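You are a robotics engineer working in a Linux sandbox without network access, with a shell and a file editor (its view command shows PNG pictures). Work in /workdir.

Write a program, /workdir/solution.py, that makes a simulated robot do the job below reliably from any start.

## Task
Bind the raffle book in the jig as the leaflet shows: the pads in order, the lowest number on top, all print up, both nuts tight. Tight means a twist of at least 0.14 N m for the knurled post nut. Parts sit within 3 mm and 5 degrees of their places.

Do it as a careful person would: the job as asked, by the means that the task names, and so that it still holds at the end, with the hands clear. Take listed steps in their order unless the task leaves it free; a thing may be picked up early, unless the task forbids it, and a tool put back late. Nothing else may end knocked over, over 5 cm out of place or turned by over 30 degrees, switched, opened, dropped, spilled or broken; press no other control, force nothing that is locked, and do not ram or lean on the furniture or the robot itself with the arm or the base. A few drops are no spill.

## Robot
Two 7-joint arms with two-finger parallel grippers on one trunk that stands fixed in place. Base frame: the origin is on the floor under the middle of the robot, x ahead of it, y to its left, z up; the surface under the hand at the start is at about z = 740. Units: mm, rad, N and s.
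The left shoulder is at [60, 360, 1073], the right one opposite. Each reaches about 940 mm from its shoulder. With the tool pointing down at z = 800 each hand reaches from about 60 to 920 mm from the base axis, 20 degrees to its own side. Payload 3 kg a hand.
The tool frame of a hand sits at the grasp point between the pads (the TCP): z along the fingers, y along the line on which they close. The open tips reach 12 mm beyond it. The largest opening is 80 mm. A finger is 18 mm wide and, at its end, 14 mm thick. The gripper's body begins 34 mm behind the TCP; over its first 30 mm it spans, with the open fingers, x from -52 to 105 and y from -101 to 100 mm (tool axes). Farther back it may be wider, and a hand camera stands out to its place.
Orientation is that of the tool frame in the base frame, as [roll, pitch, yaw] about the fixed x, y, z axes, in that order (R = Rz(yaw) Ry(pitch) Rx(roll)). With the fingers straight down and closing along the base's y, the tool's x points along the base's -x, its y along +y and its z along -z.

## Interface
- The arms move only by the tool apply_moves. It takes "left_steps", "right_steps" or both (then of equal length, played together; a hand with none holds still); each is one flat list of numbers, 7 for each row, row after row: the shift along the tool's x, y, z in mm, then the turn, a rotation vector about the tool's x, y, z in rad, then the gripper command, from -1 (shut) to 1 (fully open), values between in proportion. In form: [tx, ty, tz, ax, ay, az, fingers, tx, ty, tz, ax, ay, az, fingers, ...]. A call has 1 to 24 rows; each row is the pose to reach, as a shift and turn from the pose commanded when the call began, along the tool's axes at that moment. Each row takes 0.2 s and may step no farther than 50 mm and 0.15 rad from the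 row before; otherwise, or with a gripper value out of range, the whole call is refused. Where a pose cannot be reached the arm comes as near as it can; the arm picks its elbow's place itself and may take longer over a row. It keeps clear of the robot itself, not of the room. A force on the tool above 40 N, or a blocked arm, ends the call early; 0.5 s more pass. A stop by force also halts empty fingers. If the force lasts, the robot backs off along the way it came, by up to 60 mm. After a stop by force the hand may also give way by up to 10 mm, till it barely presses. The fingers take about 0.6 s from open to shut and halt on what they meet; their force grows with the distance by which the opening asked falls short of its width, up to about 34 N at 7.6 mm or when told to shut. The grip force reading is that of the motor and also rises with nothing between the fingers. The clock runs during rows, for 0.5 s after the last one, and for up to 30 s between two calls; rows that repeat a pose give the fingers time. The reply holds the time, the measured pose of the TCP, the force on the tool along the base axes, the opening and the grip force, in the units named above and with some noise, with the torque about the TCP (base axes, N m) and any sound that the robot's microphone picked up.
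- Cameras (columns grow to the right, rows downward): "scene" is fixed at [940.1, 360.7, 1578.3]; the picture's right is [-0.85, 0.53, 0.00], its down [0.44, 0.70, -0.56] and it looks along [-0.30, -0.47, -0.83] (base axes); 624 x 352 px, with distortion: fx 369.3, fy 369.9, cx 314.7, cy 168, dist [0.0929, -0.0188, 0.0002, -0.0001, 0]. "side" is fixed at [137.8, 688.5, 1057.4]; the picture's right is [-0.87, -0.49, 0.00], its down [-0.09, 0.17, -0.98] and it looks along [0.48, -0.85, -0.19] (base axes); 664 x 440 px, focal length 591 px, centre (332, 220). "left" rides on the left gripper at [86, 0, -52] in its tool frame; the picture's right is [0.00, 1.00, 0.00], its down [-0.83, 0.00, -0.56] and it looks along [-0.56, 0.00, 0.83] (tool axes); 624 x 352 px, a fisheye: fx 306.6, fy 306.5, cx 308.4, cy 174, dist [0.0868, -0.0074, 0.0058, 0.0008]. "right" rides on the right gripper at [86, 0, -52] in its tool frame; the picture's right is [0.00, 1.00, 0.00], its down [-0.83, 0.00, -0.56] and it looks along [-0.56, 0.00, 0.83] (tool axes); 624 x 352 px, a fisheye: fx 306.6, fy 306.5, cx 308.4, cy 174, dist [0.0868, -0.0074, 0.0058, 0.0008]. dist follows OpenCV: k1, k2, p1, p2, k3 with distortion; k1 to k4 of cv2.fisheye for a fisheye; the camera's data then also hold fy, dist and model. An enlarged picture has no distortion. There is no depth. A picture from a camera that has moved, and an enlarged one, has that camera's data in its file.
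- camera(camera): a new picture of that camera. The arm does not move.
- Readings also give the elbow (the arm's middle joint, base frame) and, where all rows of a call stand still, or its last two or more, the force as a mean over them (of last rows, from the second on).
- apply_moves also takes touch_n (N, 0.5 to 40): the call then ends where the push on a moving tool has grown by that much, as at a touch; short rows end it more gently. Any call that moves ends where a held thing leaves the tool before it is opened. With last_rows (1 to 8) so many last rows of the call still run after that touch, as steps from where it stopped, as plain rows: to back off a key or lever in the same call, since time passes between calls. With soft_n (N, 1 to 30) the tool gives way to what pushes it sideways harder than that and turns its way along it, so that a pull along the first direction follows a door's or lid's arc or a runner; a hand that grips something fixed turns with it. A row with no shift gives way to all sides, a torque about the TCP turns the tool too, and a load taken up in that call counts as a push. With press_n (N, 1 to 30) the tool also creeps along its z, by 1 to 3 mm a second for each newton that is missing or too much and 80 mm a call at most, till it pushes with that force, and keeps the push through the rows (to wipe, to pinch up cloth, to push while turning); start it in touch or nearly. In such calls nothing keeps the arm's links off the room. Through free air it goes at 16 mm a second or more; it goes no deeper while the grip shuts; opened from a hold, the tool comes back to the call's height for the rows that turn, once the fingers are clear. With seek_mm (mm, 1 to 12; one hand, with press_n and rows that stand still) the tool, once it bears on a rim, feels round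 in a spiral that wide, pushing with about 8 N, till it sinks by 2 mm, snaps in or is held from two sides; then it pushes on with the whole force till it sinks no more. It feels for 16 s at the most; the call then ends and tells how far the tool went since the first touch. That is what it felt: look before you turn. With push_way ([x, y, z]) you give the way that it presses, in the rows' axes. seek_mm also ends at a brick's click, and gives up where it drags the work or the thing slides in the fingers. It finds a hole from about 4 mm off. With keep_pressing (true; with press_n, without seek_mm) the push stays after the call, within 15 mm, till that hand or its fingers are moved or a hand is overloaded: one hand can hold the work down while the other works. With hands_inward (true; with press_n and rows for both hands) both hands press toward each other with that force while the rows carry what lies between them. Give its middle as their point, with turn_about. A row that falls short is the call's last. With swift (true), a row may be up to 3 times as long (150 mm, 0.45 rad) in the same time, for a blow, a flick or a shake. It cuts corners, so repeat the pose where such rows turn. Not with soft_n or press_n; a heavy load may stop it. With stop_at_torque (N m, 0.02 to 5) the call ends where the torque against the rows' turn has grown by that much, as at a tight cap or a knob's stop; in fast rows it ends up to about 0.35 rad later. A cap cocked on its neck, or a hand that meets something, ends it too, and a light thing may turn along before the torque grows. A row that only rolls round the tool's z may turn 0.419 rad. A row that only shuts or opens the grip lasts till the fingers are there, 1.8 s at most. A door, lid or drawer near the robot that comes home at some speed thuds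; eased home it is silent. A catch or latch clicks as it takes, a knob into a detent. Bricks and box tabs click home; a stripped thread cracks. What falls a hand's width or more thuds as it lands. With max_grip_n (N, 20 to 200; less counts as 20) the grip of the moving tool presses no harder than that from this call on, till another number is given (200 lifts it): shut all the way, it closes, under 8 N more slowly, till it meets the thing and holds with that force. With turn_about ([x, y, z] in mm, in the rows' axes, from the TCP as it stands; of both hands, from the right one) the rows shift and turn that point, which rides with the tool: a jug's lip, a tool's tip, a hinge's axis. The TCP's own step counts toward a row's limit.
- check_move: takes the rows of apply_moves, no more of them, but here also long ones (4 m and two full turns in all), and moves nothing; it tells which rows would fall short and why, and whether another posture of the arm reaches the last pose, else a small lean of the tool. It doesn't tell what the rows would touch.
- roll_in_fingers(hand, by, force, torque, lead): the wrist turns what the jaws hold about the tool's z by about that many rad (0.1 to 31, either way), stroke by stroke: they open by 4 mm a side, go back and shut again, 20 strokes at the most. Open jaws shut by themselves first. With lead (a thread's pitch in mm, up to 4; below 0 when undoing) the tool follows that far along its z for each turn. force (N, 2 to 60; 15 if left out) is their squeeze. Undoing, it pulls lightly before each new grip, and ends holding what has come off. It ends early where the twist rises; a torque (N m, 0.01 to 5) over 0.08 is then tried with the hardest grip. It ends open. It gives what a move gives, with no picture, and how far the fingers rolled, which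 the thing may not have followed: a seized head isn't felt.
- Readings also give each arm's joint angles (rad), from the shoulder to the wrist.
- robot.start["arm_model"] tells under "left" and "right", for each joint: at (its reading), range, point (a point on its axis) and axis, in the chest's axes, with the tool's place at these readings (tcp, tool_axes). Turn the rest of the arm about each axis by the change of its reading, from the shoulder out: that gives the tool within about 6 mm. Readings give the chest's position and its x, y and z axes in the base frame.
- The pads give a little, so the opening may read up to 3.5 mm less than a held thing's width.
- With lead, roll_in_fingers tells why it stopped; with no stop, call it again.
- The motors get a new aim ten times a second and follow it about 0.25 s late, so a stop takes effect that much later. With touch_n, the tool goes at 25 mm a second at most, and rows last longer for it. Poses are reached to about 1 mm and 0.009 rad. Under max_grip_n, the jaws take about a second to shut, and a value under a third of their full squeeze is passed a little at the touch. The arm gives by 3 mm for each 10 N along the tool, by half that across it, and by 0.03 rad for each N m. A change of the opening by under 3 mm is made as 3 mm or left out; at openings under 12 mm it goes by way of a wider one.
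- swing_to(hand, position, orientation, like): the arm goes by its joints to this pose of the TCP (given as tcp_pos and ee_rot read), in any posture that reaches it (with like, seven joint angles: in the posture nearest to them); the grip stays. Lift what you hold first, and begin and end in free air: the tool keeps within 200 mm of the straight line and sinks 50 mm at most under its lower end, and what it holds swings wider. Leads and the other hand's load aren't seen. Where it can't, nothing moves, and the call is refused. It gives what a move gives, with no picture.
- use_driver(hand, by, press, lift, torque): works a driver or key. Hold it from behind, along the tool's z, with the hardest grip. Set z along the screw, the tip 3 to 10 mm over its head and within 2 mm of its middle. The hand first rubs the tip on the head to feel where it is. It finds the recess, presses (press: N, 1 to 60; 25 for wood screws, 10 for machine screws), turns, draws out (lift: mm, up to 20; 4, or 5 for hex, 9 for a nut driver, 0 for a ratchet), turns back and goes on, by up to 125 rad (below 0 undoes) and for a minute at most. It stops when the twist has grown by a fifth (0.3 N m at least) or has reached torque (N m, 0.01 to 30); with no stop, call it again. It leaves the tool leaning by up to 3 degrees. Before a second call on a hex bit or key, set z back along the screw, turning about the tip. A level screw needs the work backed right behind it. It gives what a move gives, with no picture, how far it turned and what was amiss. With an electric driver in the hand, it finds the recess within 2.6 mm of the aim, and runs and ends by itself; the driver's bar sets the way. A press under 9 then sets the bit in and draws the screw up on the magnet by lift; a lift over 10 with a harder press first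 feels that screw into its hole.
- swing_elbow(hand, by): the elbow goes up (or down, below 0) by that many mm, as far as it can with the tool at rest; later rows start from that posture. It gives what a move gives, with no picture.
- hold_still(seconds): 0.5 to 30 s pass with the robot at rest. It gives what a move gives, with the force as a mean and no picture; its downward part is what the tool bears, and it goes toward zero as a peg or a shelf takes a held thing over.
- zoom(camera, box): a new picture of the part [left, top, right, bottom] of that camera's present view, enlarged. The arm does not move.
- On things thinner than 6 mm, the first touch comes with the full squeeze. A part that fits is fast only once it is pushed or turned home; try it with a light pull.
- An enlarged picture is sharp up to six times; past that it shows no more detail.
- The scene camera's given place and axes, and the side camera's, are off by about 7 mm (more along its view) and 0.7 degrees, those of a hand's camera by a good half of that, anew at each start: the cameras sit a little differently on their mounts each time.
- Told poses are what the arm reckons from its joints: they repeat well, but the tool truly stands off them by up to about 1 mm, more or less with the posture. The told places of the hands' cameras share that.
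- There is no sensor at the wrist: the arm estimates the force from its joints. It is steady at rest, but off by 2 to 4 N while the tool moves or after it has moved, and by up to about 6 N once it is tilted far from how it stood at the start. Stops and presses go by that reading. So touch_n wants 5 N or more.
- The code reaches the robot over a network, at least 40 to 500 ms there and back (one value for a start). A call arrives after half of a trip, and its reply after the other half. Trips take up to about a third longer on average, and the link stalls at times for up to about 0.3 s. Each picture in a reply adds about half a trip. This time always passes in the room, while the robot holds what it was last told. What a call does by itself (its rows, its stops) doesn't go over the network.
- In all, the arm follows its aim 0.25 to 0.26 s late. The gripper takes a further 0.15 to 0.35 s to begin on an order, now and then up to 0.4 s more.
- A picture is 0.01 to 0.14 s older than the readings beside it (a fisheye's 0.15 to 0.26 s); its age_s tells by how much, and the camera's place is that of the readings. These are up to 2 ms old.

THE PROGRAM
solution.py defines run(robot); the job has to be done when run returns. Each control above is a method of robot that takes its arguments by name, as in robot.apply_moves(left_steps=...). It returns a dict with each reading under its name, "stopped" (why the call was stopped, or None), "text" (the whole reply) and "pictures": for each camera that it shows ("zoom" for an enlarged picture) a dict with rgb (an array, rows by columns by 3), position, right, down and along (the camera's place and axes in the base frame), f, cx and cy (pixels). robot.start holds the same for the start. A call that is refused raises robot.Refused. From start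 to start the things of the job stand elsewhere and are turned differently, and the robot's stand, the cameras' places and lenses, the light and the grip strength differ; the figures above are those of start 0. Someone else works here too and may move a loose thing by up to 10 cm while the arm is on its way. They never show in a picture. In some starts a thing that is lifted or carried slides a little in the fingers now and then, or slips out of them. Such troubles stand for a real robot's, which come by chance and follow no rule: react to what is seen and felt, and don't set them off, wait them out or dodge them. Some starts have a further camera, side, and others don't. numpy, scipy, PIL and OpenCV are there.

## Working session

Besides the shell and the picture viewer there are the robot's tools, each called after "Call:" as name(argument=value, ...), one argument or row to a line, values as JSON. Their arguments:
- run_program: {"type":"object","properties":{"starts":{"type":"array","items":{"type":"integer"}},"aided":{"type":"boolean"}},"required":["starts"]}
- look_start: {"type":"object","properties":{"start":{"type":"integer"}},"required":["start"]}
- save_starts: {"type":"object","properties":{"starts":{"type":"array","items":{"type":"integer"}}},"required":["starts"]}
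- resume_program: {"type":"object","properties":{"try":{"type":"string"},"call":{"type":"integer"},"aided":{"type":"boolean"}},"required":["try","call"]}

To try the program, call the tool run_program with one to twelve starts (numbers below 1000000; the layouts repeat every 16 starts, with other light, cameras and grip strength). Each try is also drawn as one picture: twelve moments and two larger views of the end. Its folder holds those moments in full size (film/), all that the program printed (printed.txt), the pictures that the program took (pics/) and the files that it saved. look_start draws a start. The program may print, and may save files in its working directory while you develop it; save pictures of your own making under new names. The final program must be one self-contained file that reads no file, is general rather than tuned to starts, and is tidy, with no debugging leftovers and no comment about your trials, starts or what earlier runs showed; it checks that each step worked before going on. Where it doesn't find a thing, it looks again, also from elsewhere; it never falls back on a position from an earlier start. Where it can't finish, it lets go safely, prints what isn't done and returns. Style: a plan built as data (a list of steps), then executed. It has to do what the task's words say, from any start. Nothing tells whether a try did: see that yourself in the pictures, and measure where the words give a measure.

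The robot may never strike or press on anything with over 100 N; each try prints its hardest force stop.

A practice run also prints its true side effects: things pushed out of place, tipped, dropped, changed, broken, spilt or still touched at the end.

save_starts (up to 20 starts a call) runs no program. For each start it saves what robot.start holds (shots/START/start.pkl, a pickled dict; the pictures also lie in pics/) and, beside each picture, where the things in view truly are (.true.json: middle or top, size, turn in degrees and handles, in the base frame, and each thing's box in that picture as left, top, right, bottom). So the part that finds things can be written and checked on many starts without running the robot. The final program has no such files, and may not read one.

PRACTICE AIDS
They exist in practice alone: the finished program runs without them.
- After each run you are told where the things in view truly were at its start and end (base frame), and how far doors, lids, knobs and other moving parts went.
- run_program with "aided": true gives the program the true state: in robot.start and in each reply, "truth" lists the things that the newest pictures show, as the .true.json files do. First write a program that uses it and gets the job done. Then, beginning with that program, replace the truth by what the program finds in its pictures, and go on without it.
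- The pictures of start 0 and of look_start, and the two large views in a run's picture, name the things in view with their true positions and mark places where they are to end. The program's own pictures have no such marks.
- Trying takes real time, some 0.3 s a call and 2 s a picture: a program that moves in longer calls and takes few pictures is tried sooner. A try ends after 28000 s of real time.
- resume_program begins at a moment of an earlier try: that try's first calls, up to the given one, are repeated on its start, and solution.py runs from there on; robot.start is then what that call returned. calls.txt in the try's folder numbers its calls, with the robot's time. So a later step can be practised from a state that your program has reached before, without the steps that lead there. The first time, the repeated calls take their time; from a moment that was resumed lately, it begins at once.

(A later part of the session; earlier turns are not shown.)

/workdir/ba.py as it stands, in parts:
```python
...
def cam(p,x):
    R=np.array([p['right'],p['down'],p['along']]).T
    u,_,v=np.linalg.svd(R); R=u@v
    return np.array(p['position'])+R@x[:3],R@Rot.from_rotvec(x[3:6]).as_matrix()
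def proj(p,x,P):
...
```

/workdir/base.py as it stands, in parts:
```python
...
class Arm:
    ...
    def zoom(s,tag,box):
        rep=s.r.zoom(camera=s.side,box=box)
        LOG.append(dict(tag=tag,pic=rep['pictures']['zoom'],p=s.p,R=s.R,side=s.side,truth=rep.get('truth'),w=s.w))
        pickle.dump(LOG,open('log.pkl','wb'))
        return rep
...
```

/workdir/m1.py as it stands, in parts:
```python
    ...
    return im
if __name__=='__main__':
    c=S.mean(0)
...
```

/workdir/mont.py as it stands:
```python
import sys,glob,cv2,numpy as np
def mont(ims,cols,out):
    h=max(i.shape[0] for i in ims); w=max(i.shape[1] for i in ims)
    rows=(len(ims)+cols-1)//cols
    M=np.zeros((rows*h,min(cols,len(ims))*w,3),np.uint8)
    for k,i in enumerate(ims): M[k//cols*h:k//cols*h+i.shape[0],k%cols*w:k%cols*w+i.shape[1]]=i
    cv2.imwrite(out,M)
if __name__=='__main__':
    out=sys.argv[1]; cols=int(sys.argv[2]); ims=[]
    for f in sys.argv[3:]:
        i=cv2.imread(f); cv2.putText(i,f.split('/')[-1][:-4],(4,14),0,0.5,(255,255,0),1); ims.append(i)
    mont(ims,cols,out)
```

```bash
cd /workdir; D=$(ls -d runs/* | tail -1); cat $D/printed.txt | head -100
```

```text
right t 2.8 to [ 604.4 -128.3  900. ] err [-0.1  0.7  0. ] [-0.11 -1.59 -1.41] F [ 1.8 -0.2 -0.6] w 79.9 0.2  
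right t 3.7 to [ 604.4 -128.3  900. ] err [ 0.9  0.1 -0.1] [ 0.04  0.59 -1.41] F [ 1.3 -0.1 -1.1] w 79.9 0.1  
zero [ 605.2 -128.2  899.9] [3.141, 0.0, -1.643] [0.148, 0.372, 0.26, 2.058, -0.141, 0.73, -1.002]
zero [ 605.2 -128.2  900. ] [3.141, 0.0, -1.643] [0.148, 0.372, 0.26, 2.058, -0.141, 0.73, -1.002]
zero [ 605.2 -128.2  899.9] [3.141, 0.0, -1.643] [0.148, 0.372, 0.26, 2.058, -0.141, 0.73, -1.002]
t0 [ 604.8 -129.1  899.8] [-3.14, 0.0, -1.643] [0.147, 0.368, 0.26, 2.061, -0.14, 0.728, -1.004]
t0 [ 604.8 -129.   899.7] [3.141, 0.0, -1.643] [0.147, 0.368, 0.26, 2.061, -0.141, 0.728, -1.004]
t0 [ 604.8 -129.   899.7] [3.141, 0.0, -1.643] [0.147, 0.368, 0.26, 2.061, -0.141, 0.728, -1.002]
t0 [ 604.8 -129.   899.7] [3.141, 0.0, -1.643] [0.147, 0.368, 0.26, 2.061, -0.141, 0.728, -1.002]
t0 [ 604.8 -129.   899.7] [3.141, 0.0, -1.643] [0.147, 0.368, 0.26, 2.061, -0.141, 0.728, -1.002]
t0 [ 604.8 -129.   899.7] [3.141, 0.0, -1.643] [0.147, 0.368, 0.26, 2.061, -0.141, 0.728, -1.002]
t0 [ 604.1 -130.1  900. ] [-3.14, 0.0, -1.643] [0.147, 0.367, 0.26, 2.065, -0.14, 0.726, -1.004]
t0 [ 604.1 -130.   899.9] [3.141, 0.0, -1.643] [0.147, 0.367, 0.26, 2.065, -0.14, 0.726, -1.004]
t0 [ 604.7 -130.5  899.7] [3.141, 0.0, -1.643] [0.145, 0.368, 0.26, 2.061, -0.14, 0.728, -1.005]
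t1 [ 604.7 -130.5  899.7] [3.141, 0.0, -1.643] [0.145, 0.368, 0.26, 2.061, -0.14, 0.728, -1.005]
t1 [ 603.9 -129.7  899.9] [-3.14, 0.0, -1.643] [0.147, 0.367, 0.26, 2.065, -0.14, 0.726, -1.004]
t1 [ 604.  -129.8  899.8] [3.141, 0.0, -1.643] [0.147, 0.367, 0.26, 2.065, -0.14, 0.726, -1.004]
t1 [ 604.  -129.8  899.8] [3.141, 0.0, -1.643] [0.147, 0.367, 0.26, 2.065, -0.14, 0.726, -1.004]
t1 [ 604.  -129.8  899.8] [3.141, 0.0, -1.643] [0.147, 0.367, 0.26, 2.065, -0.14, 0.726, -1.004]
t1 [ 604.  -129.8  899.8] [3.141, 0.0, -1.643] [0.147, 0.367, 0.26, 2.065, -0.14, 0.726, -1.004]
t1 [ 603.  -130.2  900. ] [-3.14, 0.0, -1.643] [0.145, 0.363, 0.26, 2.07, -0.14, 0.724, -1.004]
t1 [ 603.  -130.1  900. ] [3.141, 0.0, -1.643] [0.147, 0.363, 0.26, 2.068, -0.14, 0.724, -1.004]
t1 [ 603.  -130.1  900. ] [3.141, 0.0, -1.643] [0.147, 0.363, 0.26, 2.068, -0.14, 0.724, -1.004]
t2 [ 603.  -130.1  900. ] [3.141, 0.0, -1.643] [0.147, 0.363, 0.26, 2.068, -0.14, 0.724, -1.004]
t2 [ 603.  -130.1  900. ] [3.141, 0.0, -1.643] [0.147, 0.363, 0.26, 2.068, -0.14, 0.724, -1.004]
t2 [ 603.  -130.1  900. ] [3.141, 0.0, -1.643] [0.147, 0.363, 0.26, 2.068, -0.14, 0.724, -1.004]
t2 [ 602.8 -130.3  899.1] [3.141, 0.0, -1.643] [0.147, 0.365, 0.26, 2.07, -0.14, 0.723, -1.004]
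t2 [ 602.8 -130.3  899.2] [3.141, 0.0, -1.643] [0.147, 0.365, 0.26, 2.07, -0.14, 0.723, -1.004]
t2 [ 602.8 -130.3  899.1] [3.141, 0.0, -1.643] [0.147, 0.365, 0.26, 2.07, -0.14, 0.723, -1.004]
t2 [ 602.8 -130.3  899.1] [3.141, 0.0, -1.643] [0.147, 0.365, 0.26, 2.07, -0.14, 0.723, -1.004]
t2 [ 602.8 -130.3  899.1] [3.141, 0.0, -1.643] [0.147, 0.365, 0.26, 2.07, -0.14, 0.723, -1.004]
t2 [ 603.2 -130.2  897.8] [3.141, 0.0, -1.643] [0.147, 0.367, 0.26, 2.07, -0.141, 0.721, -1.004]
r3 [ 603.2 -130.2  898. ] [3.141, 0.0, -1.643] [0.147, 0.367, 0.26, 2.07, -0.141, 0.721, -1.004]
r3 [ 603.1 -130.2  897.9] [3.141, 0.0, -1.643] [0.147, 0.367, 0.26, 2.07, -0.141, 0.721, -1.004]
r3 [ 603.1 -130.2  897.9] [3.141, 0.0, -1.643] [0.147, 0.367, 0.26, 2.07, -0.141, 0.721, -1.004]
r3 [ 603.1 -130.3  897.9] [3.141, 0.0, -1.643] [0.147, 0.367, 0.26, 2.07, -0.141, 0.721, -1.004]
r3 [ 603.1 -130.   898.1] [-3.133, -0.003, -1.642] [0.152, 0.365, 0.257, 2.073, -0.15, 0.714, -0.995]
r3 [ 603.1 -130.2  897.9] [-3.133, -0.003, -1.642] [0.15, 0.365, 0.257, 2.073, -0.15, 0.714, -0.995]
r3 [ 603.  -130.4  898. ] [-3.129, 0.004, -1.642] [0.147, 0.361, 0.258, 2.08, -0.145, 0.703, -1.0]
r3 [ 603.  -130.3  897.9] [-3.129, 0.004, -1.642] [0.147, 0.363, 0.258, 2.08, -0.145, 0.703, -1.0]
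r3 [ 603.  -130.3  897.9] [-3.129, 0.004, -1.642] [0.147, 0.363, 0.258, 2.08, -0.145, 0.703, -1.0]
r4 [ 603.  -130.3  897.9] [-3.129, 0.004, -1.642] [0.147, 0.363, 0.258, 2.08, -0.145, 0.703, -1.0]
r4 [ 602.9 -130.1  897.9] [-3.121, 0.0, -1.643] [0.152, 0.36, 0.255, 2.084, -0.155, 0.696, -0.991]
r4 [ 603.  -130.1  898.1] [-3.126, -0.009, -1.642] [0.155, 0.363, 0.253, 2.077, -0.161, 0.707, -0.986]
r4 [ 603.  -130.2  898. ] [-3.126, -0.009, -1.642] [0.155, 0.363, 0.253, 2.077, -0.161, 0.707, -0.986]
r4 [ 603.  -130.2  898. ] [-3.126, -0.009, -1.642] [0.155, 0.363, 0.253, 2.077, -0.161, 0.707, -0.986]
r4 [ 603.  -130.2  898. ] [-3.126, -0.009, -1.642] [0.155, 0.363, 0.253, 2.077, -0.161, 0.707, -0.986]
r4 [ 603.  -130.2  898. ] [-3.126, -0.009, -1.642] [0.155, 0.363, 0.253, 2.077, -0.161, 0.707, -0.986]
r4 [ 602.9 -130.   898. ] [-3.129, -0.016, -1.642] [0.159, 0.365, 0.251, 2.072, -0.166, 0.719, -0.981]
r4 [ 603.  -130.1  898. ] [-3.129, -0.016, -1.642] [0.159, 0.365, 0.251, 2.072, -0.166, 0.719, -0.981]
r5 [ 603.1 -130.1  898. ] [-3.129, -0.016, -1.642] [0.159, 0.365, 0.251, 2.072, -0.166, 0.719, -0.981]
r5 [ 603.  -130.1  898. ] [-3.129, -0.016, -1.642] [0.159, 0.365, 0.251, 2.072, -0.166, 0.719, -0.981]
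r5 [ 603.  -130.1  898. ] [-3.129, -0.016, -1.642] [0.159, 0.365, 0.251, 2.072, -0.166, 0.719, -0.981]
r5 [ 603. -130.  898.] [-3.129, -0.016, -1.651] [0.161, 0.365, 0.25, 2.072, -0.164, 0.719, -0.972]
r5 [ 603.1 -130.1  898.1] [-3.129, -0.016, -1.651] [0.161, 0.365, 0.25, 2.072, -0.164, 0.719, -0.972]
r5 [ 603.1 -130.1  898. ] [-3.129, -0.016, -1.651] [0.161, 0.365, 0.25, 2.072, -0.164, 0.719, -0.972]
r5 [ 603.1 -130.1  898. ] [-3.129, -0.016, -1.651] [0.161, 0.365, 0.25, 2.072, -0.164, 0.719, -0.972]
r5 [ 603.1 -130.1  898. ] [-3.129, -0.016, -1.651] [0.161, 0.365, 0.25, 2.072, -0.164, 0.719, -0.972]
r5 [ 603.  -130.   898.1] [-3.129, -0.016, -1.66] [0.162, 0.365, 0.248, 2.072, -0.164, 0.719, -0.963]
z3 [ 602.8 -130.   894.9] [-3.129, -0.016, -1.66] [0.162, 0.372, 0.248, 2.072, -0.166, 0.714, -0.962]
z3 [ 602.6 -130.2  892.3] [-3.129, -0.016, -1.66] [0.164, 0.375, 0.246, 2.072, -0.169, 0.709, -0.96]
z3 [ 602.5 -130.   889.4] [-3.129, -0.016, -1.66] [0.164, 0.382, 0.244, 2.073, -0.171, 0.702, -0.958]
z3 [ 603.2 -130.2  885.9] [-3.129, -0.016, -1.66] [0.166, 0.389, 0.243, 2.072, -0.175, 0.695, -0.958]
z3 [ 603.2 -130.   883.2] [-3.129, -0.016, -1.66] [0.166, 0.394, 0.241, 2.072, -0.176, 0.689, -0.955]
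z3 [ 603.  -130.6  880.4] [-3.129, -0.016, -1.66] [0.166, 0.4, 0.241, 2.073, -0.178, 0.684, -0.955]
z3 [ 603.1 -130.7  877.2] [-3.129, -0.016, -1.66] [0.168, 0.405, 0.239, 2.073, -0.182, 0.677, -0.953]
z3 [ 603.1 -130.5  874.5] [-3.129, -0.016, -1.66] [0.168, 0.412, 0.237, 2.073, -0.183, 0.672, -0.951]
z-4 touch [ 603.  -130.4  878.4] [-3.129, -0.016, -1.66] [0.168, 0.403, 0.239, 2.073, -0.18, 0.679, -0.953]
z-4 touch [ 603.1 -130.   882.5] [-3.129, -0.016, -1.66] [0.166, 0.394, 0.243, 2.073, -0.178, 0.688, -0.955]
z-4 touch [ 603.  -130.1  886. ] [-3.129, -0.016, -1.66] [0.164, 0.389, 0.244, 2.072, -0.175, 0.695, -0.956]
z-4 touch [ 602.8 -130.1  890.7] [-3.129, -0.016, -1.66] [0.162, 0.379, 0.246, 2.072, -0.171, 0.703, -0.96]
still [ 602.8 -130.   890.7] [-3.129, -0.016, -1.66] [0.162, 0.379, 0.246, 2.072, -0.171, 0.703, -0.96]
still [ 602.8 -130.   890.7] [-3.129, -0.016, -1.66] [0.162, 0.379, 0.246, 2.072, -0.171, 0.703, -0.96]
right t 69.5 to [ 604.4 -128.3  900. ] err [ 0.1 -0.4 -0.4] [-2.2  -3.47 -2.41] F [0.9 0.8 0. ] w 79.9 0.1  
{'name': 'back board with posts', 'centre': [462.0, -140.0, 777.0], 'size': [152.0, 56.0, 74.0], 'yaw': 177.0, 'tilt': 0, 'foot_top_z': [740.0, 814.0]}
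right t 74.8 to [ 411.15 -154.86  860.  ] err [-0.35 -1.34  0.  ] [ 4.69 -5.85 -3.45] F [1.6 2.2 0.6] w 29.6 0.1  
right t 75.7 to [ 411.15 -154.86  830.  ] err [-0.05 -0.24  0.1 ] [-4.92  1.83 10.56] F [ 1.   0.9 -0.1] w 29.6 0.1  
right t 77.0 to [ 411.15 -154.86  800.  ] err [ 0.75  1.06 -0.8 ] [-3.91  1.8   1.56] F [0.3 0.1 0.1] w 29.6 0.0  
right grip 0 t 78.4 4.8 33.8 [0.1 0.2 0.6] [ 411.9 -153.7  799.3] 
right t 80.7 to [ 411.15 -154.86  860.  ] err [-0.55 -0.74  0.5 ] [3.03 0.44 1.56] F [-0.2  0.4 -1.3] w 4.8 33.7  
right t 83.5 to [ 621.9 -170.3  862. ] err [-24.5   2.8  -0.1] [   2.05    4.84 -186.6 ] F [ 0.6  1.  -0.8] w 0.0 26.7 stopped in row 11 (right hand): the held thing left the tool; the commanded pose is now the measured one stopped in row 11 (right hand): the held thing left the tool; the commanded pose is now the measured one
right grip 30 t 85.0 30.0 0.1 [ 0.1  0.8 -1.1] [ 597.6 -167.8  861.9] 
right t 86.2 to [ 597.6 -167.8  941.9] err [-0.4  0.1 -0.4] [0. 0. 0.] F [0.2 1.2 0.3] w 30.0 0.1  
{'name': 'back board with posts', 'centre': [575.0, -115.0, 797.0], 'size': [152.0, 56.0, 74.0], 'yaw': -113.0, 'tilt': 0, 'foot_top_z': [760.0, 834.0]}
right t 87.7 to [ 571.57 -167.86  860.  ] err [0.33 0.26 0.3 ] [-1.33 -1.61 -2.17] F [-0.6  1.3  1.8] w 30.0 0.1  
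right t 88.7 to [ 571.57 -167.86  830.  ] err [-0.17 -0.24 -0.5 ] [-1.47  0.62 -0.17] F [ 1.4  1.  -0.6] w 30.0 0.1  
right t 89.9 to [ 571.57 -167.86  800.  ] err [-0.27 -0.04  0.1 ] [-1.47  0.62 -0.17] F [1.9 1.  0.2] w 30.0 0.1  
right grip 0 t 91.5 4.8 34.0 [ 1.8  0.7 -0.2] [ 571.3 -167.8  800.1] 
right t 93.7 to [ 571.57 -167.86  860.  ] err [ 0.33 -0.24 -0.1 ] [7.09 2.45 8.82] F [ 1.4 -0.1  0.7] w 4.8 33.9  
right t 95.0 to [ 621.9 -170.3  862. ] err [ 0.  -1.1  0.3] [-1.6 -4.  -5.6] F [0.3 0.6 0. ] w 4.8 33.9  
[{'name': 'back board with posts', 'centre': [605.0, -121.0, 859.0], 'size': [152.0, 56.0, 74.0], 'yaw': -90.0, 'tilt': 1, 'foot_top_z': [821.0, 897.0]}]
right t 98.3 to [ 410. -155.  862.] err [0.1 0.4 0.5] [2.04 1.54 1.41] F [ 0.9 -0.1 -1.3] w 4.8 34.7  
right t 101.6 to [ 410. -155.  797.] err [-0.2  0.1 -0.2] [2.04 1.54 3.41] F [-1.1 -0.5 -1. ] w 4.8 33.9  
right grip 30 t 103.0 30.0 0.1 [-1.  -0.3 -0.4] [ 409.7 -154.8  797. ] 
right t 104.1 to [ 409.7 -154.8  877. ] err [-0.4  1.   0.4] [ 1.   -0.03  0.  ] F [0.5 0.  1.1] w 30.0 0.0  
{'name': 'back board with posts', 'centre': [460.0, -140.0, 777.0], 'size': [152.0, 56.0, 74.0], 'yaw': 178.0, 'tilt': 0, 'foot_top_z': [740.0, 814.0]}
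right t 105.2 to [ 409.42 -155.74  860.  ] err [ 0.68 -0.46 -0.1 ] [-3.12 -3.49  0.12] F [ 2.1 -0.3  0.2] w 30.0 0.0  
right t 106.2 to [ 409.42 -155.74  830.  ] err [ 0.48 -0.66 -0.1 ] [-1.86  3.67 -8.89] F [ 0.2  1.1 -0.2] w 30.0 0.2  
right t 107.2 to [ 409.42 -155.74  800.  ] err [-0.82 -0.36 -0.1 ] [-1.94  1.66  0.11] F [1.2 0.6 0. ] w 30.0 0.0  
right grip 0 t 108.7 4.8 34.5 [1.5 0.7 0.2] [ 408.4 -156.   799.9] 
```

```bash
cd /workdir; cat > dev1.py <<'EOF'
import pickle,json,glob,numpy as np,cv2
def proj(p,P):
    R=np.array([p['right'],p['down'],p['along']]).T; q=(P-p['position'])@R
    r=np.hypot(q[...,0],q[...,1])+1e-9; m=p.get('model')
    if m=='fisheye':
        th=np.arctan2(r,q[...,2]); k=p['dist']; s=th*(1+k[0]*th**2+k[1]*th**4+k[2]*th**6+k[3]*th**8)/r
    elif m=='radial':
        k=p['dist']; t=(r/q[...,2])**2; s=(1+k[0]*t+k[1]*t*t)/q[...,2]
    else: s=1/q[...,2]
    return np.stack([q[...,0]*s*p['f']+p['cx'],q[...,1]*s*p.get('fy',p['f'])+p['cy']],-1).astype(np.float32)
def things(s):
    T={}
    for f in glob.glob(f'shots/{s}/pics/*.true.json'):
        for t in json.load(open(f))['things']: T[(t['name'],tuple(t['centre']))]=t
    return list(T.values())
if __name__=='__main__':
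    X,Y=np.meshgrid(np.arange(950,350,-2.),np.arange(400,-550,-2.),indexing='ij')
    P=np.stack([X,Y,X*0+752],-1); ims=[]
    for s in range(16):
        d=pickle.load(open(f'shots/{s}/start.pkl','rb')); o=np.zeros(X.shape+(3,),np.uint8)
        for c in ('scene','left','right'):
            p=d['pictures'][c]; q=proj(p,P); im=cv2.remap(p['rgb'],q[...,0],q[...,1],1)
            ok=(q[...,0]>0)&(q[...,0]<623)&(q[...,1]>0)&(q[...,1]<(351 if c=='scene' else 250))
            if c=='right' and s==11: continue
            o[ok]=im[ok]
        o=o[:,:,::-1].copy()
        for x in range(400,950,100): cv2.line(o,(0,(950-x)//2),(475,(950-x)//2),(255,255,255)); cv2.putText(o,str(x),(0,(950-x)//2),0,.35,(255,255,0))
        for y in range(-500,400,100): cv2.line(o,((400-y)//2,0),((400-y)//2,300),(255,255,255)); cv2.putText(o,str(y),((400-y)//2,295),0,.35,(255,255,0))
        cv2.putText(o,str(s),(5,15),0,.6,(0,255,255),2); ims.append(o)
    from mont import mont; mont(ims,4,'v/a.png')
EOF
python3 dev1.py
```

```text
(no output)
```

View /workdir/v/a.png

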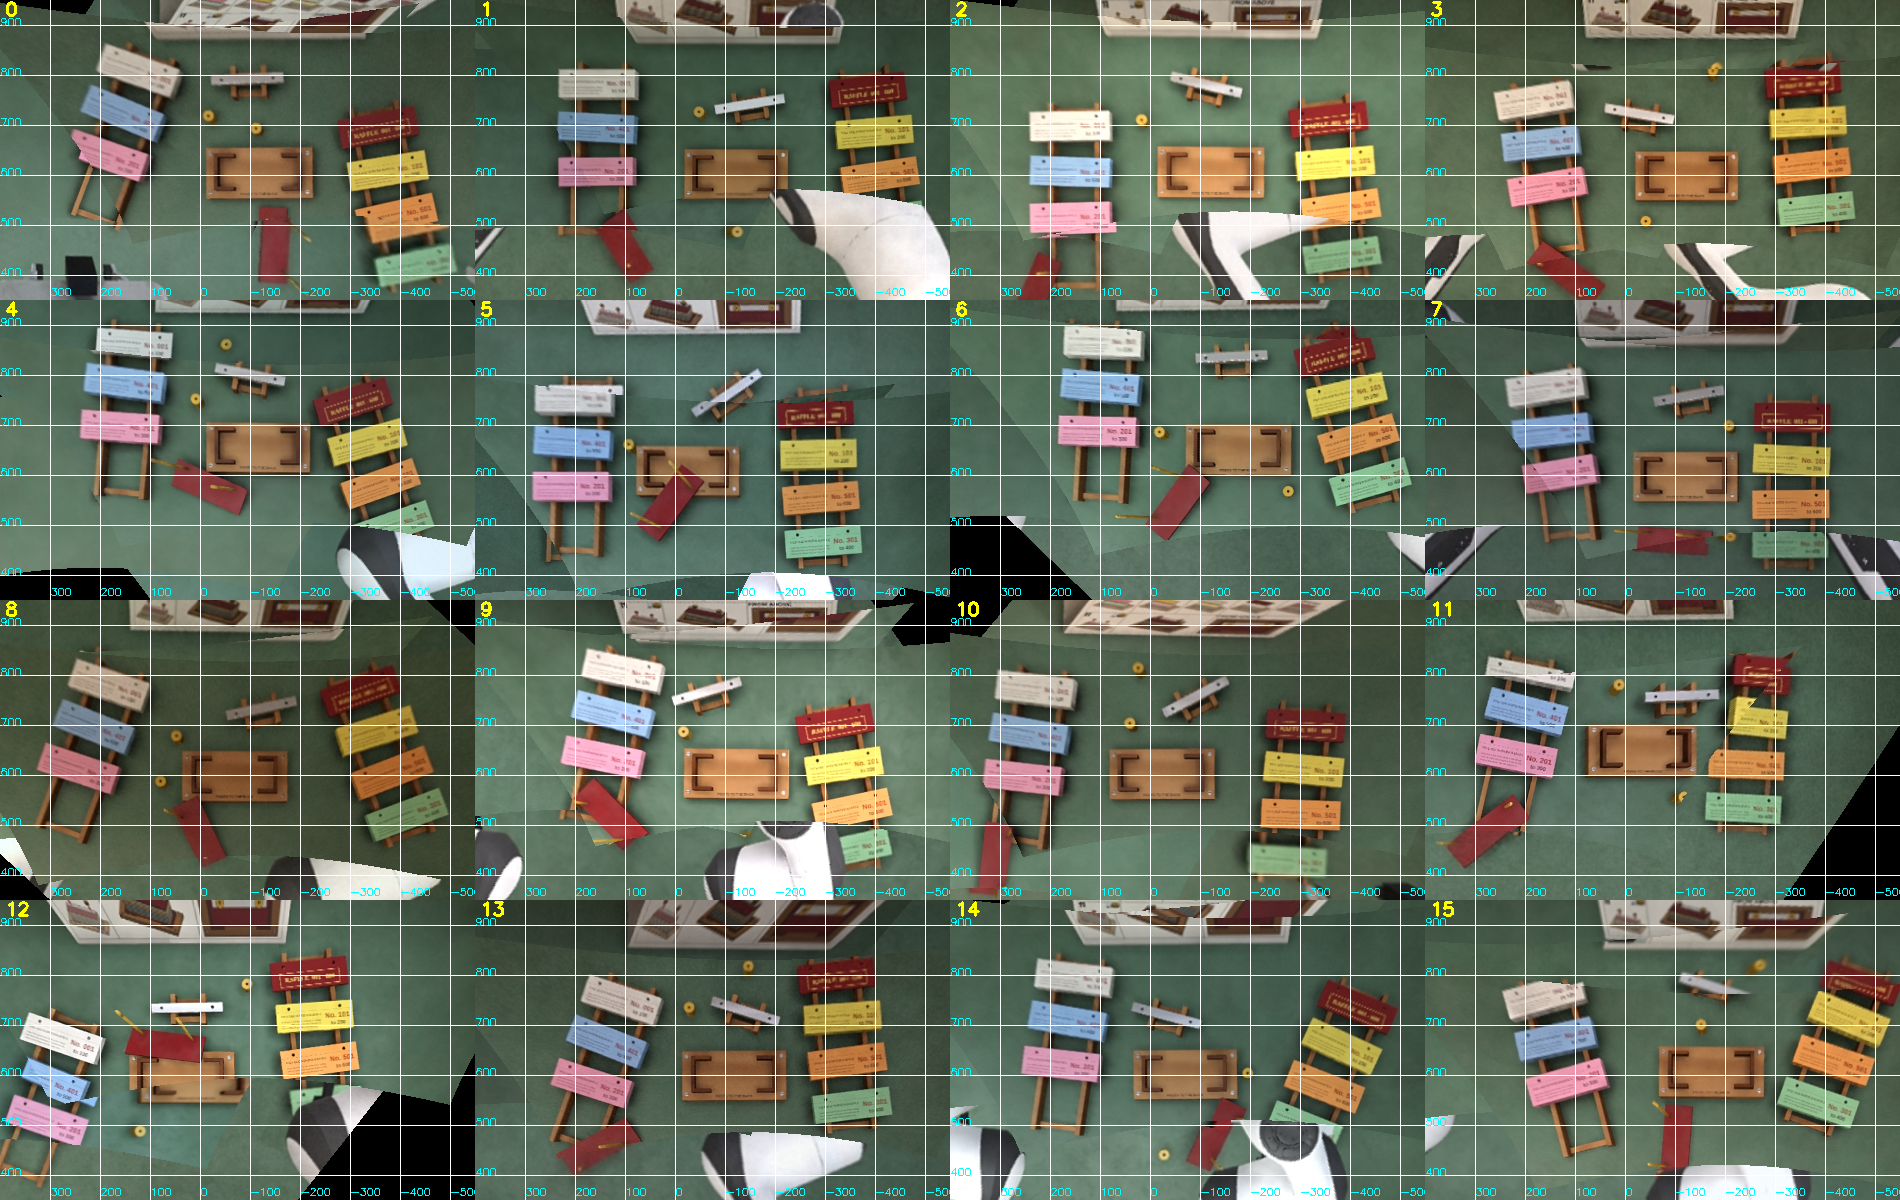

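Call:
save_starts(
  starts=[16,17,18,19,20,21,22,23,24,25,26,27,28,29,30,31,32,33,34,35],
)

```text
shots/16: start.pkl, pics/000_scene.true.json, pics/000_right.true.json, pics/000_left.true.json, pics/000_side.true.json
shots/17: start.pkl, pics/000_scene.true.json, pics/000_right.true.json, pics/000_left.true.json, pics/000_side.true.json
shots/18: start.pkl, pics/000_scene.true.json, pics/000_right.true.json, pics/000_left.true.json, pics/000_side.true.json
shots/19: start.pkl, pics/000_scene.true.json, pics/000_right.true.json, pics/000_left.true.json, pics/000_side.true.json
shots/20: start.pkl, pics/000_scene.true.json, pics/000_right.true.json, pics/000_left.true.json, pics/000_side.true.json
shots/21: start.pkl, pics/000_scene.true.json, pics/000_right.true.json, pics/000_left.true.json, pics/000_side.true.json
shots/22: start.pkl, pics/000_scene.true.json, pics/000_right.true.json, pics/000_left.true.json, pics/000_side.true.json
shots/23: start.pkl, pics/000_scene.true.json, pics/000_right.true.json, pics/000_left.true.json, pics/000_side.true.json
shots/24: start.pkl, pics/000_scene.true.json, pics/000_right.true.json, pics/000_left.true.json, pics/000_side.true.json
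shots/25: start.pkl, pics/000_scene.true.json, pics/000_right.true.json, pics/000_left.true.json, pics/000_side.true.json
shots/26: start.pkl, pics/000_scene.true.json, pics/000_right.true.json, pics/000_left.true.json, pics/000_side.true.json
shots/27: start.pkl, pics/000_scene.true.json, pics/000_right.true.json, pics/000_left.true.json, pics/000_side.true.json
shots/28: start.pkl, pics/000_scene.true.json, pics/000_right.true.json, pics/000_left.true.json, pics/000_side.true.json
shots/29: start.pkl, pics/000_scene.true.json, pics/000_right.true.json, pics/000_left.true.json, pics/000_side.true.json
shots/30: start.pkl, pics/000_scene.true.json, pics/000_right.true.json, pics/000_left.true.json, pics/000_side.true.json
shots/31: start.pkl, pics/000_scene.true.json, pics/000_right.true.json, pics/000_left.true.json, pics/000_side.true.json
shots/32: start.pkl, pics/000_scene.true.json, pics/000_right.true.json, pics/000_left.true.json, pics/000_side.true.json
shots/33: start.pkl, pics/000_scene.true.json, pics/000_right.true.json, pics/000_left.true.json, pics/000_side.true.json
shots/34: start.pkl, pics/000_scene.true.json, pics/000_right.true.json, pics/000_left.true.json, pics/000_side.true.json
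shots/35: start.pkl, pics/000_scene.true.json, pics/000_right.true.json, pics/000_left.true.json, pics/000_side.true.json
```

Call:
save_starts(
  starts=[36,37,38,39,40,41,42,43,44,45,46,47,48,49,50,51,52,53,54,55],
)

```text
shots/36: start.pkl, pics/000_scene.true.json, pics/000_right.true.json, pics/000_left.true.json, pics/000_side.true.json
shots/37: start.pkl, pics/000_scene.true.json, pics/000_right.true.json, pics/000_left.true.json, pics/000_side.true.json
shots/38: start.pkl, pics/000_scene.true.json, pics/000_right.true.json, pics/000_left.true.json, pics/000_side.true.json
shots/39: start.pkl, pics/000_scene.true.json, pics/000_right.true.json, pics/000_left.true.json, pics/000_side.true.json
shots/40: start.pkl, pics/000_scene.true.json, pics/000_right.true.json, pics/000_left.true.json, pics/000_side.true.json
shots/41: start.pkl, pics/000_scene.true.json, pics/000_right.true.json, pics/000_left.true.json, pics/000_side.true.json
shots/42: start.pkl, pics/000_scene.true.json, pics/000_right.true.json, pics/000_left.true.json, pics/000_side.true.json
shots/43: start.pkl, pics/000_scene.true.json, pics/000_right.true.json, pics/000_left.true.json, pics/000_side.true.json
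shots/44: start.pkl, pics/000_scene.true.json, pics/000_right.true.json, pics/000_left.true.json, pics/000_side.true.json
shots/45: start.pkl, pics/000_scene.true.json, pics/000_right.true.json, pics/000_left.true.json, pics/000_side.true.json
shots/46: start.pkl, pics/000_scene.true.json, pics/000_right.true.json, pics/000_left.true.json, pics/000_side.true.json
shots/47: start.pkl, pics/000_scene.true.json, pics/000_right.true.json, pics/000_left.true.json, pics/000_side.true.json
shots/48: start.pkl, pics/000_scene.true.json, pics/000_right.true.json, pics/000_left.true.json, pics/000_side.true.json
shots/49: start.pkl, pics/000_scene.true.json, pics/000_right.true.json, pics/000_left.true.json, pics/000_side.true.json
shots/50: start.pkl, pics/000_scene.true.json, pics/000_right.true.json, pics/000_left.true.json, pics/000_side.true.json
shots/51: start.pkl, pics/000_scene.true.json, pics/000_right.true.json, pics/000_left.true.json, pics/000_side.true.json
shots/52: start.pkl, pics/000_scene.true.json, pics/000_right.true.json, pics/000_left.true.json, pics/000_side.true.json
shots/53: start.pkl, pics/000_scene.true.json, pics/000_right.true.json, pics/000_left.true.json, pics/000_side.true.json
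shots/54: start.pkl, pics/000_scene.true.json, pics/000_right.true.json, pics/000_left.true.json, pics/000_side.true.json
shots/55: start.pkl, pics/000_scene.true.json, pics/000_right.true.json, pics/000_left.true.json, pics/000_side.true.json
```

Call:
save_starts(
  starts=[56,57,58,59,60,61,62,63,64,65,66,67,68,69,70,71,72,73,74,75],
)

```text
shots/56: start.pkl, pics/000_scene.true.json, pics/000_right.true.json, pics/000_left.true.json, pics/000_side.true.json
shots/57: start.pkl, pics/000_scene.true.json, pics/000_right.true.json, pics/000_left.true.json, pics/000_side.true.json
shots/58: start.pkl, pics/000_scene.true.json, pics/000_right.true.json, pics/000_left.true.json, pics/000_side.true.json
shots/59: start.pkl, pics/000_scene.true.json, pics/000_right.true.json, pics/000_left.true.json, pics/000_side.true.json
shots/60: start.pkl, pics/000_scene.true.json, pics/000_right.true.json, pics/000_left.true.json, pics/000_side.true.json
shots/61: start.pkl, pics/000_scene.true.json, pics/000_right.true.json, pics/000_left.true.json, pics/000_side.true.json
shots/62: start.pkl, pics/000_scene.true.json, pics/000_right.true.json, pics/000_left.true.json, pics/000_side.true.json
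shots/63: start.pkl, pics/000_scene.true.json, pics/000_right.true.json, pics/000_left.true.json, pics/000_side.true.json
shots/64: start.pkl, pics/000_scene.true.json, pics/000_right.true.json, pics/000_left.true.json, pics/000_side.true.json
shots/65: start.pkl, pics/000_scene.true.json, pics/000_right.true.json, pics/000_left.true.json, pics/000_side.true.json
shots/66: start.pkl, pics/000_scene.true.json, pics/000_right.true.json, pics/000_left.true.json, pics/000_side.true.json
shots/67: start.pkl, pics/000_scene.true.json, pics/000_right.true.json, pics/000_left.true.json, pics/000_side.true.json
shots/68: start.pkl, pics/000_scene.true.json, pics/000_right.true.json, pics/000_left.true.json, pics/000_side.true.json
shots/69: start.pkl, pics/000_scene.true.json, pics/000_right.true.json, pics/000_left.true.json, pics/000_side.true.json
shots/70: start.pkl, pics/000_scene.true.json, pics/000_right.true.json, pics/000_left.true.json, pics/000_side.true.json
shots/71: start.pkl, pics/000_scene.true.json, pics/000_right.true.json, pics/000_left.true.json, pics/000_side.true.json
shots/72: start.pkl, pics/000_scene.true.json, pics/000_right.true.json, pics/000_left.true.json, pics/000_side.true.json
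shots/73: start.pkl, pics/000_scene.true.json, pics/000_right.true.json, pics/000_left.true.json, pics/000_side.true.json
shots/74: start.pkl, pics/000_scene.true.json, pics/000_right.true.json, pics/000_left.true.json, pics/000_side.true.json
shots/75: start.pkl, pics/000_scene.true.json, pics/000_right.true.json, pics/000_left.true.json, pics/000_side.true.json
```

```bash
cd /workdir; cat > dev2.py <<'EOF'
from dev1 import *
from scipy.spatial.transform import Rotation as Rot
from collections import defaultdict
np.set_printoptions(precision=2,suppress=True,linewidth=200)
def feat(c):
    l=np.log(np.asarray(c,float)+8); return np.stack([l.mean(-1),l[...,0]-l[...,1],l[...,2]-l[...,1]],-1)
D=defaultdict(list); ims=[]
for s in range(76):
    d=pickle.load(open(f'shots/{s}/start.pkl','rb')); T=things(s)
    T0={t['name']:t for t in things(s%16)}
    dev=max(np.abs(np.array(t['centre'])-T0[t['name']]['centre']).max() for t in T if t['name'] in T0 and 'nut' not in t['name'] and 'rest' not in t['name'])
    if dev>2: print('layout differs',s,dev)
    for c in ('left','right'):
        p=d['pictures'][c]; im=p['rgb']; f=feat(im[:250].reshape(-1,3))
        g=(f[:,1]<-0.12)&(f[:,2]<0.02); tab=np.median(f[g],0); D['table'].append(tab)
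        D['table_lo'].append(np.percentile(f[g],3,axis=0)-tab); D['table_hi'].append(np.percentile(f[g],93,axis=0)-tab)
        if c=='right' and s>=16: ims.append(cv2.resize(im[:,:,::-1],None,fx=.5,fy=.5,interpolation=cv2.INTER_AREA))
        for t in T:
            n=t['name']
            if 'rest' in n or n=='leaflet': continue
            sx,sy=t['size'][0]*.35,t['size'][1]*.25
            if 'nut' in n: sx=sy=4
            u,v=np.meshgrid(np.linspace(-sx,sx,15),np.linspace(-sy,sy,7))
            z=t['foot_top_z'][1] if 'back' not in n else t['centre'][2]-33
            P=np.c_[u.ravel(),v.ravel(),0*u.ravel()]@Rot.from_euler('z',t['yaw'],degrees=True).as_matrix().T+[*t['centre'][:2],z]
            q=proj(p,P)
            if q[:,0].min()<3 or q[:,0].max()>620 or q[:,1].min()<3 or q[:,1].max()>245: continue
            col=im[q[:,1].round().astype(int),q[:,0].round().astype(int)]
            ff=feat(col); 
            if 'nut' in n or 'strip' in n: ff=ff[ff[:,0]+ff[:,1]>=np.percentile(ff[:,0]+ff[:,1],70)]
            D[n].append(np.median(ff,0)-tab); D['abs '+n].append(np.median(ff,0))
for k in sorted(D):
    v=np.array(D[k]); print(k[:24].ljust(24),len(v),'med',np.median(v,0),'sd',v.std(0),'lo',np.percentile(v,2,axis=0),'hi',np.percentile(v,98,axis=0))
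from mont import mont; mont(ims,6,'v/a.png')
EOF
python3 dev2.py
```

```text
abs back board with post 53 med [4.22 0.99 0.03] sd [0.16 0.14 0.05] lo [ 3.96  0.67 -0.08] hi [4.58 1.17 0.11]
abs blue ticket pad      128 med [ 5.18 -0.21  0.18] sd [0.1  0.04 0.03] lo [ 4.95 -0.29  0.11] hi [ 5.35 -0.13  0.24]
abs clamp strip          118 med [5.37 0.   0.  ] sd [0.26 0.05 0.06] lo [ 4.5  -0.07 -0.2 ] hi [5.57 0.14 0.08]
abs green ticket pad     26 med [ 5.1  -0.29 -0.26] sd [0.13 0.05 0.04] lo [ 4.84 -0.37 -0.35] hi [ 5.34 -0.2  -0.19]
abs knurled post nut     214 med [ 5.01  0.17 -0.65] sd [0.21 0.08 0.13] lo [ 4.38 -0.12 -0.87] hi [ 5.28  0.25 -0.29]
abs lettered cover board 72 med [ 4.13  1.   -0.18] sd [0.15 0.11 0.1 ] lo [ 3.78  0.77 -0.36] hi [4.35 1.15 0.01]
abs orange ticket pad    63 med [ 4.96  0.38 -0.59] sd [0.14 0.05 0.05] lo [ 4.68  0.25 -0.68] hi [ 5.23  0.46 -0.5 ]
abs pink ticket pad      122 med [5.23 0.37 0.14] sd [0.11 0.04 0.03] lo [5.01 0.29 0.07] hi [5.4  0.45 0.2 ]
abs white ticket pad     96 med [ 5.36  0.03 -0.05] sd [0.1  0.03 0.03] lo [ 5.12 -0.04 -0.11] hi [5.53 0.09 0.  ]
abs yellow ticket pad    75 med [ 5.07  0.09 -0.79] sd [0.13 0.04 0.05] lo [ 4.78  0.02 -0.9 ] hi [ 5.3   0.15 -0.69]
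back board with posts    53 med [-0.36  1.25  0.21] sd [0.12 0.13 0.02] lo [-0.52  0.96  0.17] hi [-0.06  1.37  0.24]
blue ticket pad          128 med [0.62 0.02 0.37] sd [0.07 0.01 0.01] lo [0.5  0.01 0.34] hi [0.79 0.04 0.4 ]
clamp strip              118 med [0.83 0.23 0.21] sd [0.2  0.04 0.06] lo [ 0.2   0.19 -0.01] hi [1.02 0.38 0.25]
green ticket pad         26 med [ 0.54 -0.05 -0.07] sd [0.05 0.02 0.01] lo [ 0.46 -0.07 -0.08] hi [ 0.66 -0.01 -0.03]
knurled post nut         214 med [ 0.45  0.41 -0.47] sd [0.17 0.07 0.12] lo [-0.15  0.13 -0.63] hi [ 0.63  0.45 -0.13]
lettered cover board     72 med [-0.4   1.24  0.01] sd [0.08 0.11 0.1 ] lo [-0.62  0.99 -0.15] hi [-0.29  1.36  0.2 ]
orange ticket pad        63 med [ 0.46  0.62 -0.39] sd [0.07 0.05 0.02] lo [ 0.31  0.44 -0.42] hi [ 0.57  0.65 -0.31]
pink ticket pad          122 med [0.65 0.61 0.33] sd [0.07 0.03 0.01] lo [0.53 0.5  0.3 ] hi [0.82 0.64 0.34]
table                    152 med [ 4.57 -0.23 -0.19] sd [0.14 0.04 0.04] lo [ 4.26 -0.31 -0.27] hi [ 4.77 -0.16 -0.12]
table_hi                 152 med [0.15 0.03 0.03] sd [0.05 0.01 0.01] lo [0.08 0.02 0.02] hi [0.28 0.05 0.04]
table_lo                 152 med [-0.44 -0.04 -0.06] sd [0.08 0.01 0.02] lo [-0.61 -0.07 -0.08] hi [-0.29 -0.03 -0.03]
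white ticket pad         96 med [0.81 0.26 0.15] sd [0.07 0.01 0.01] lo [0.68 0.23 0.13] hi [0.97 0.28 0.17]
yellow ticket pad        75 med [ 0.55  0.32 -0.6 ] sd [0.08 0.02 0.03] lo [ 0.36  0.24 -0.65] hi [ 0.69  0.34 -0.51]
```

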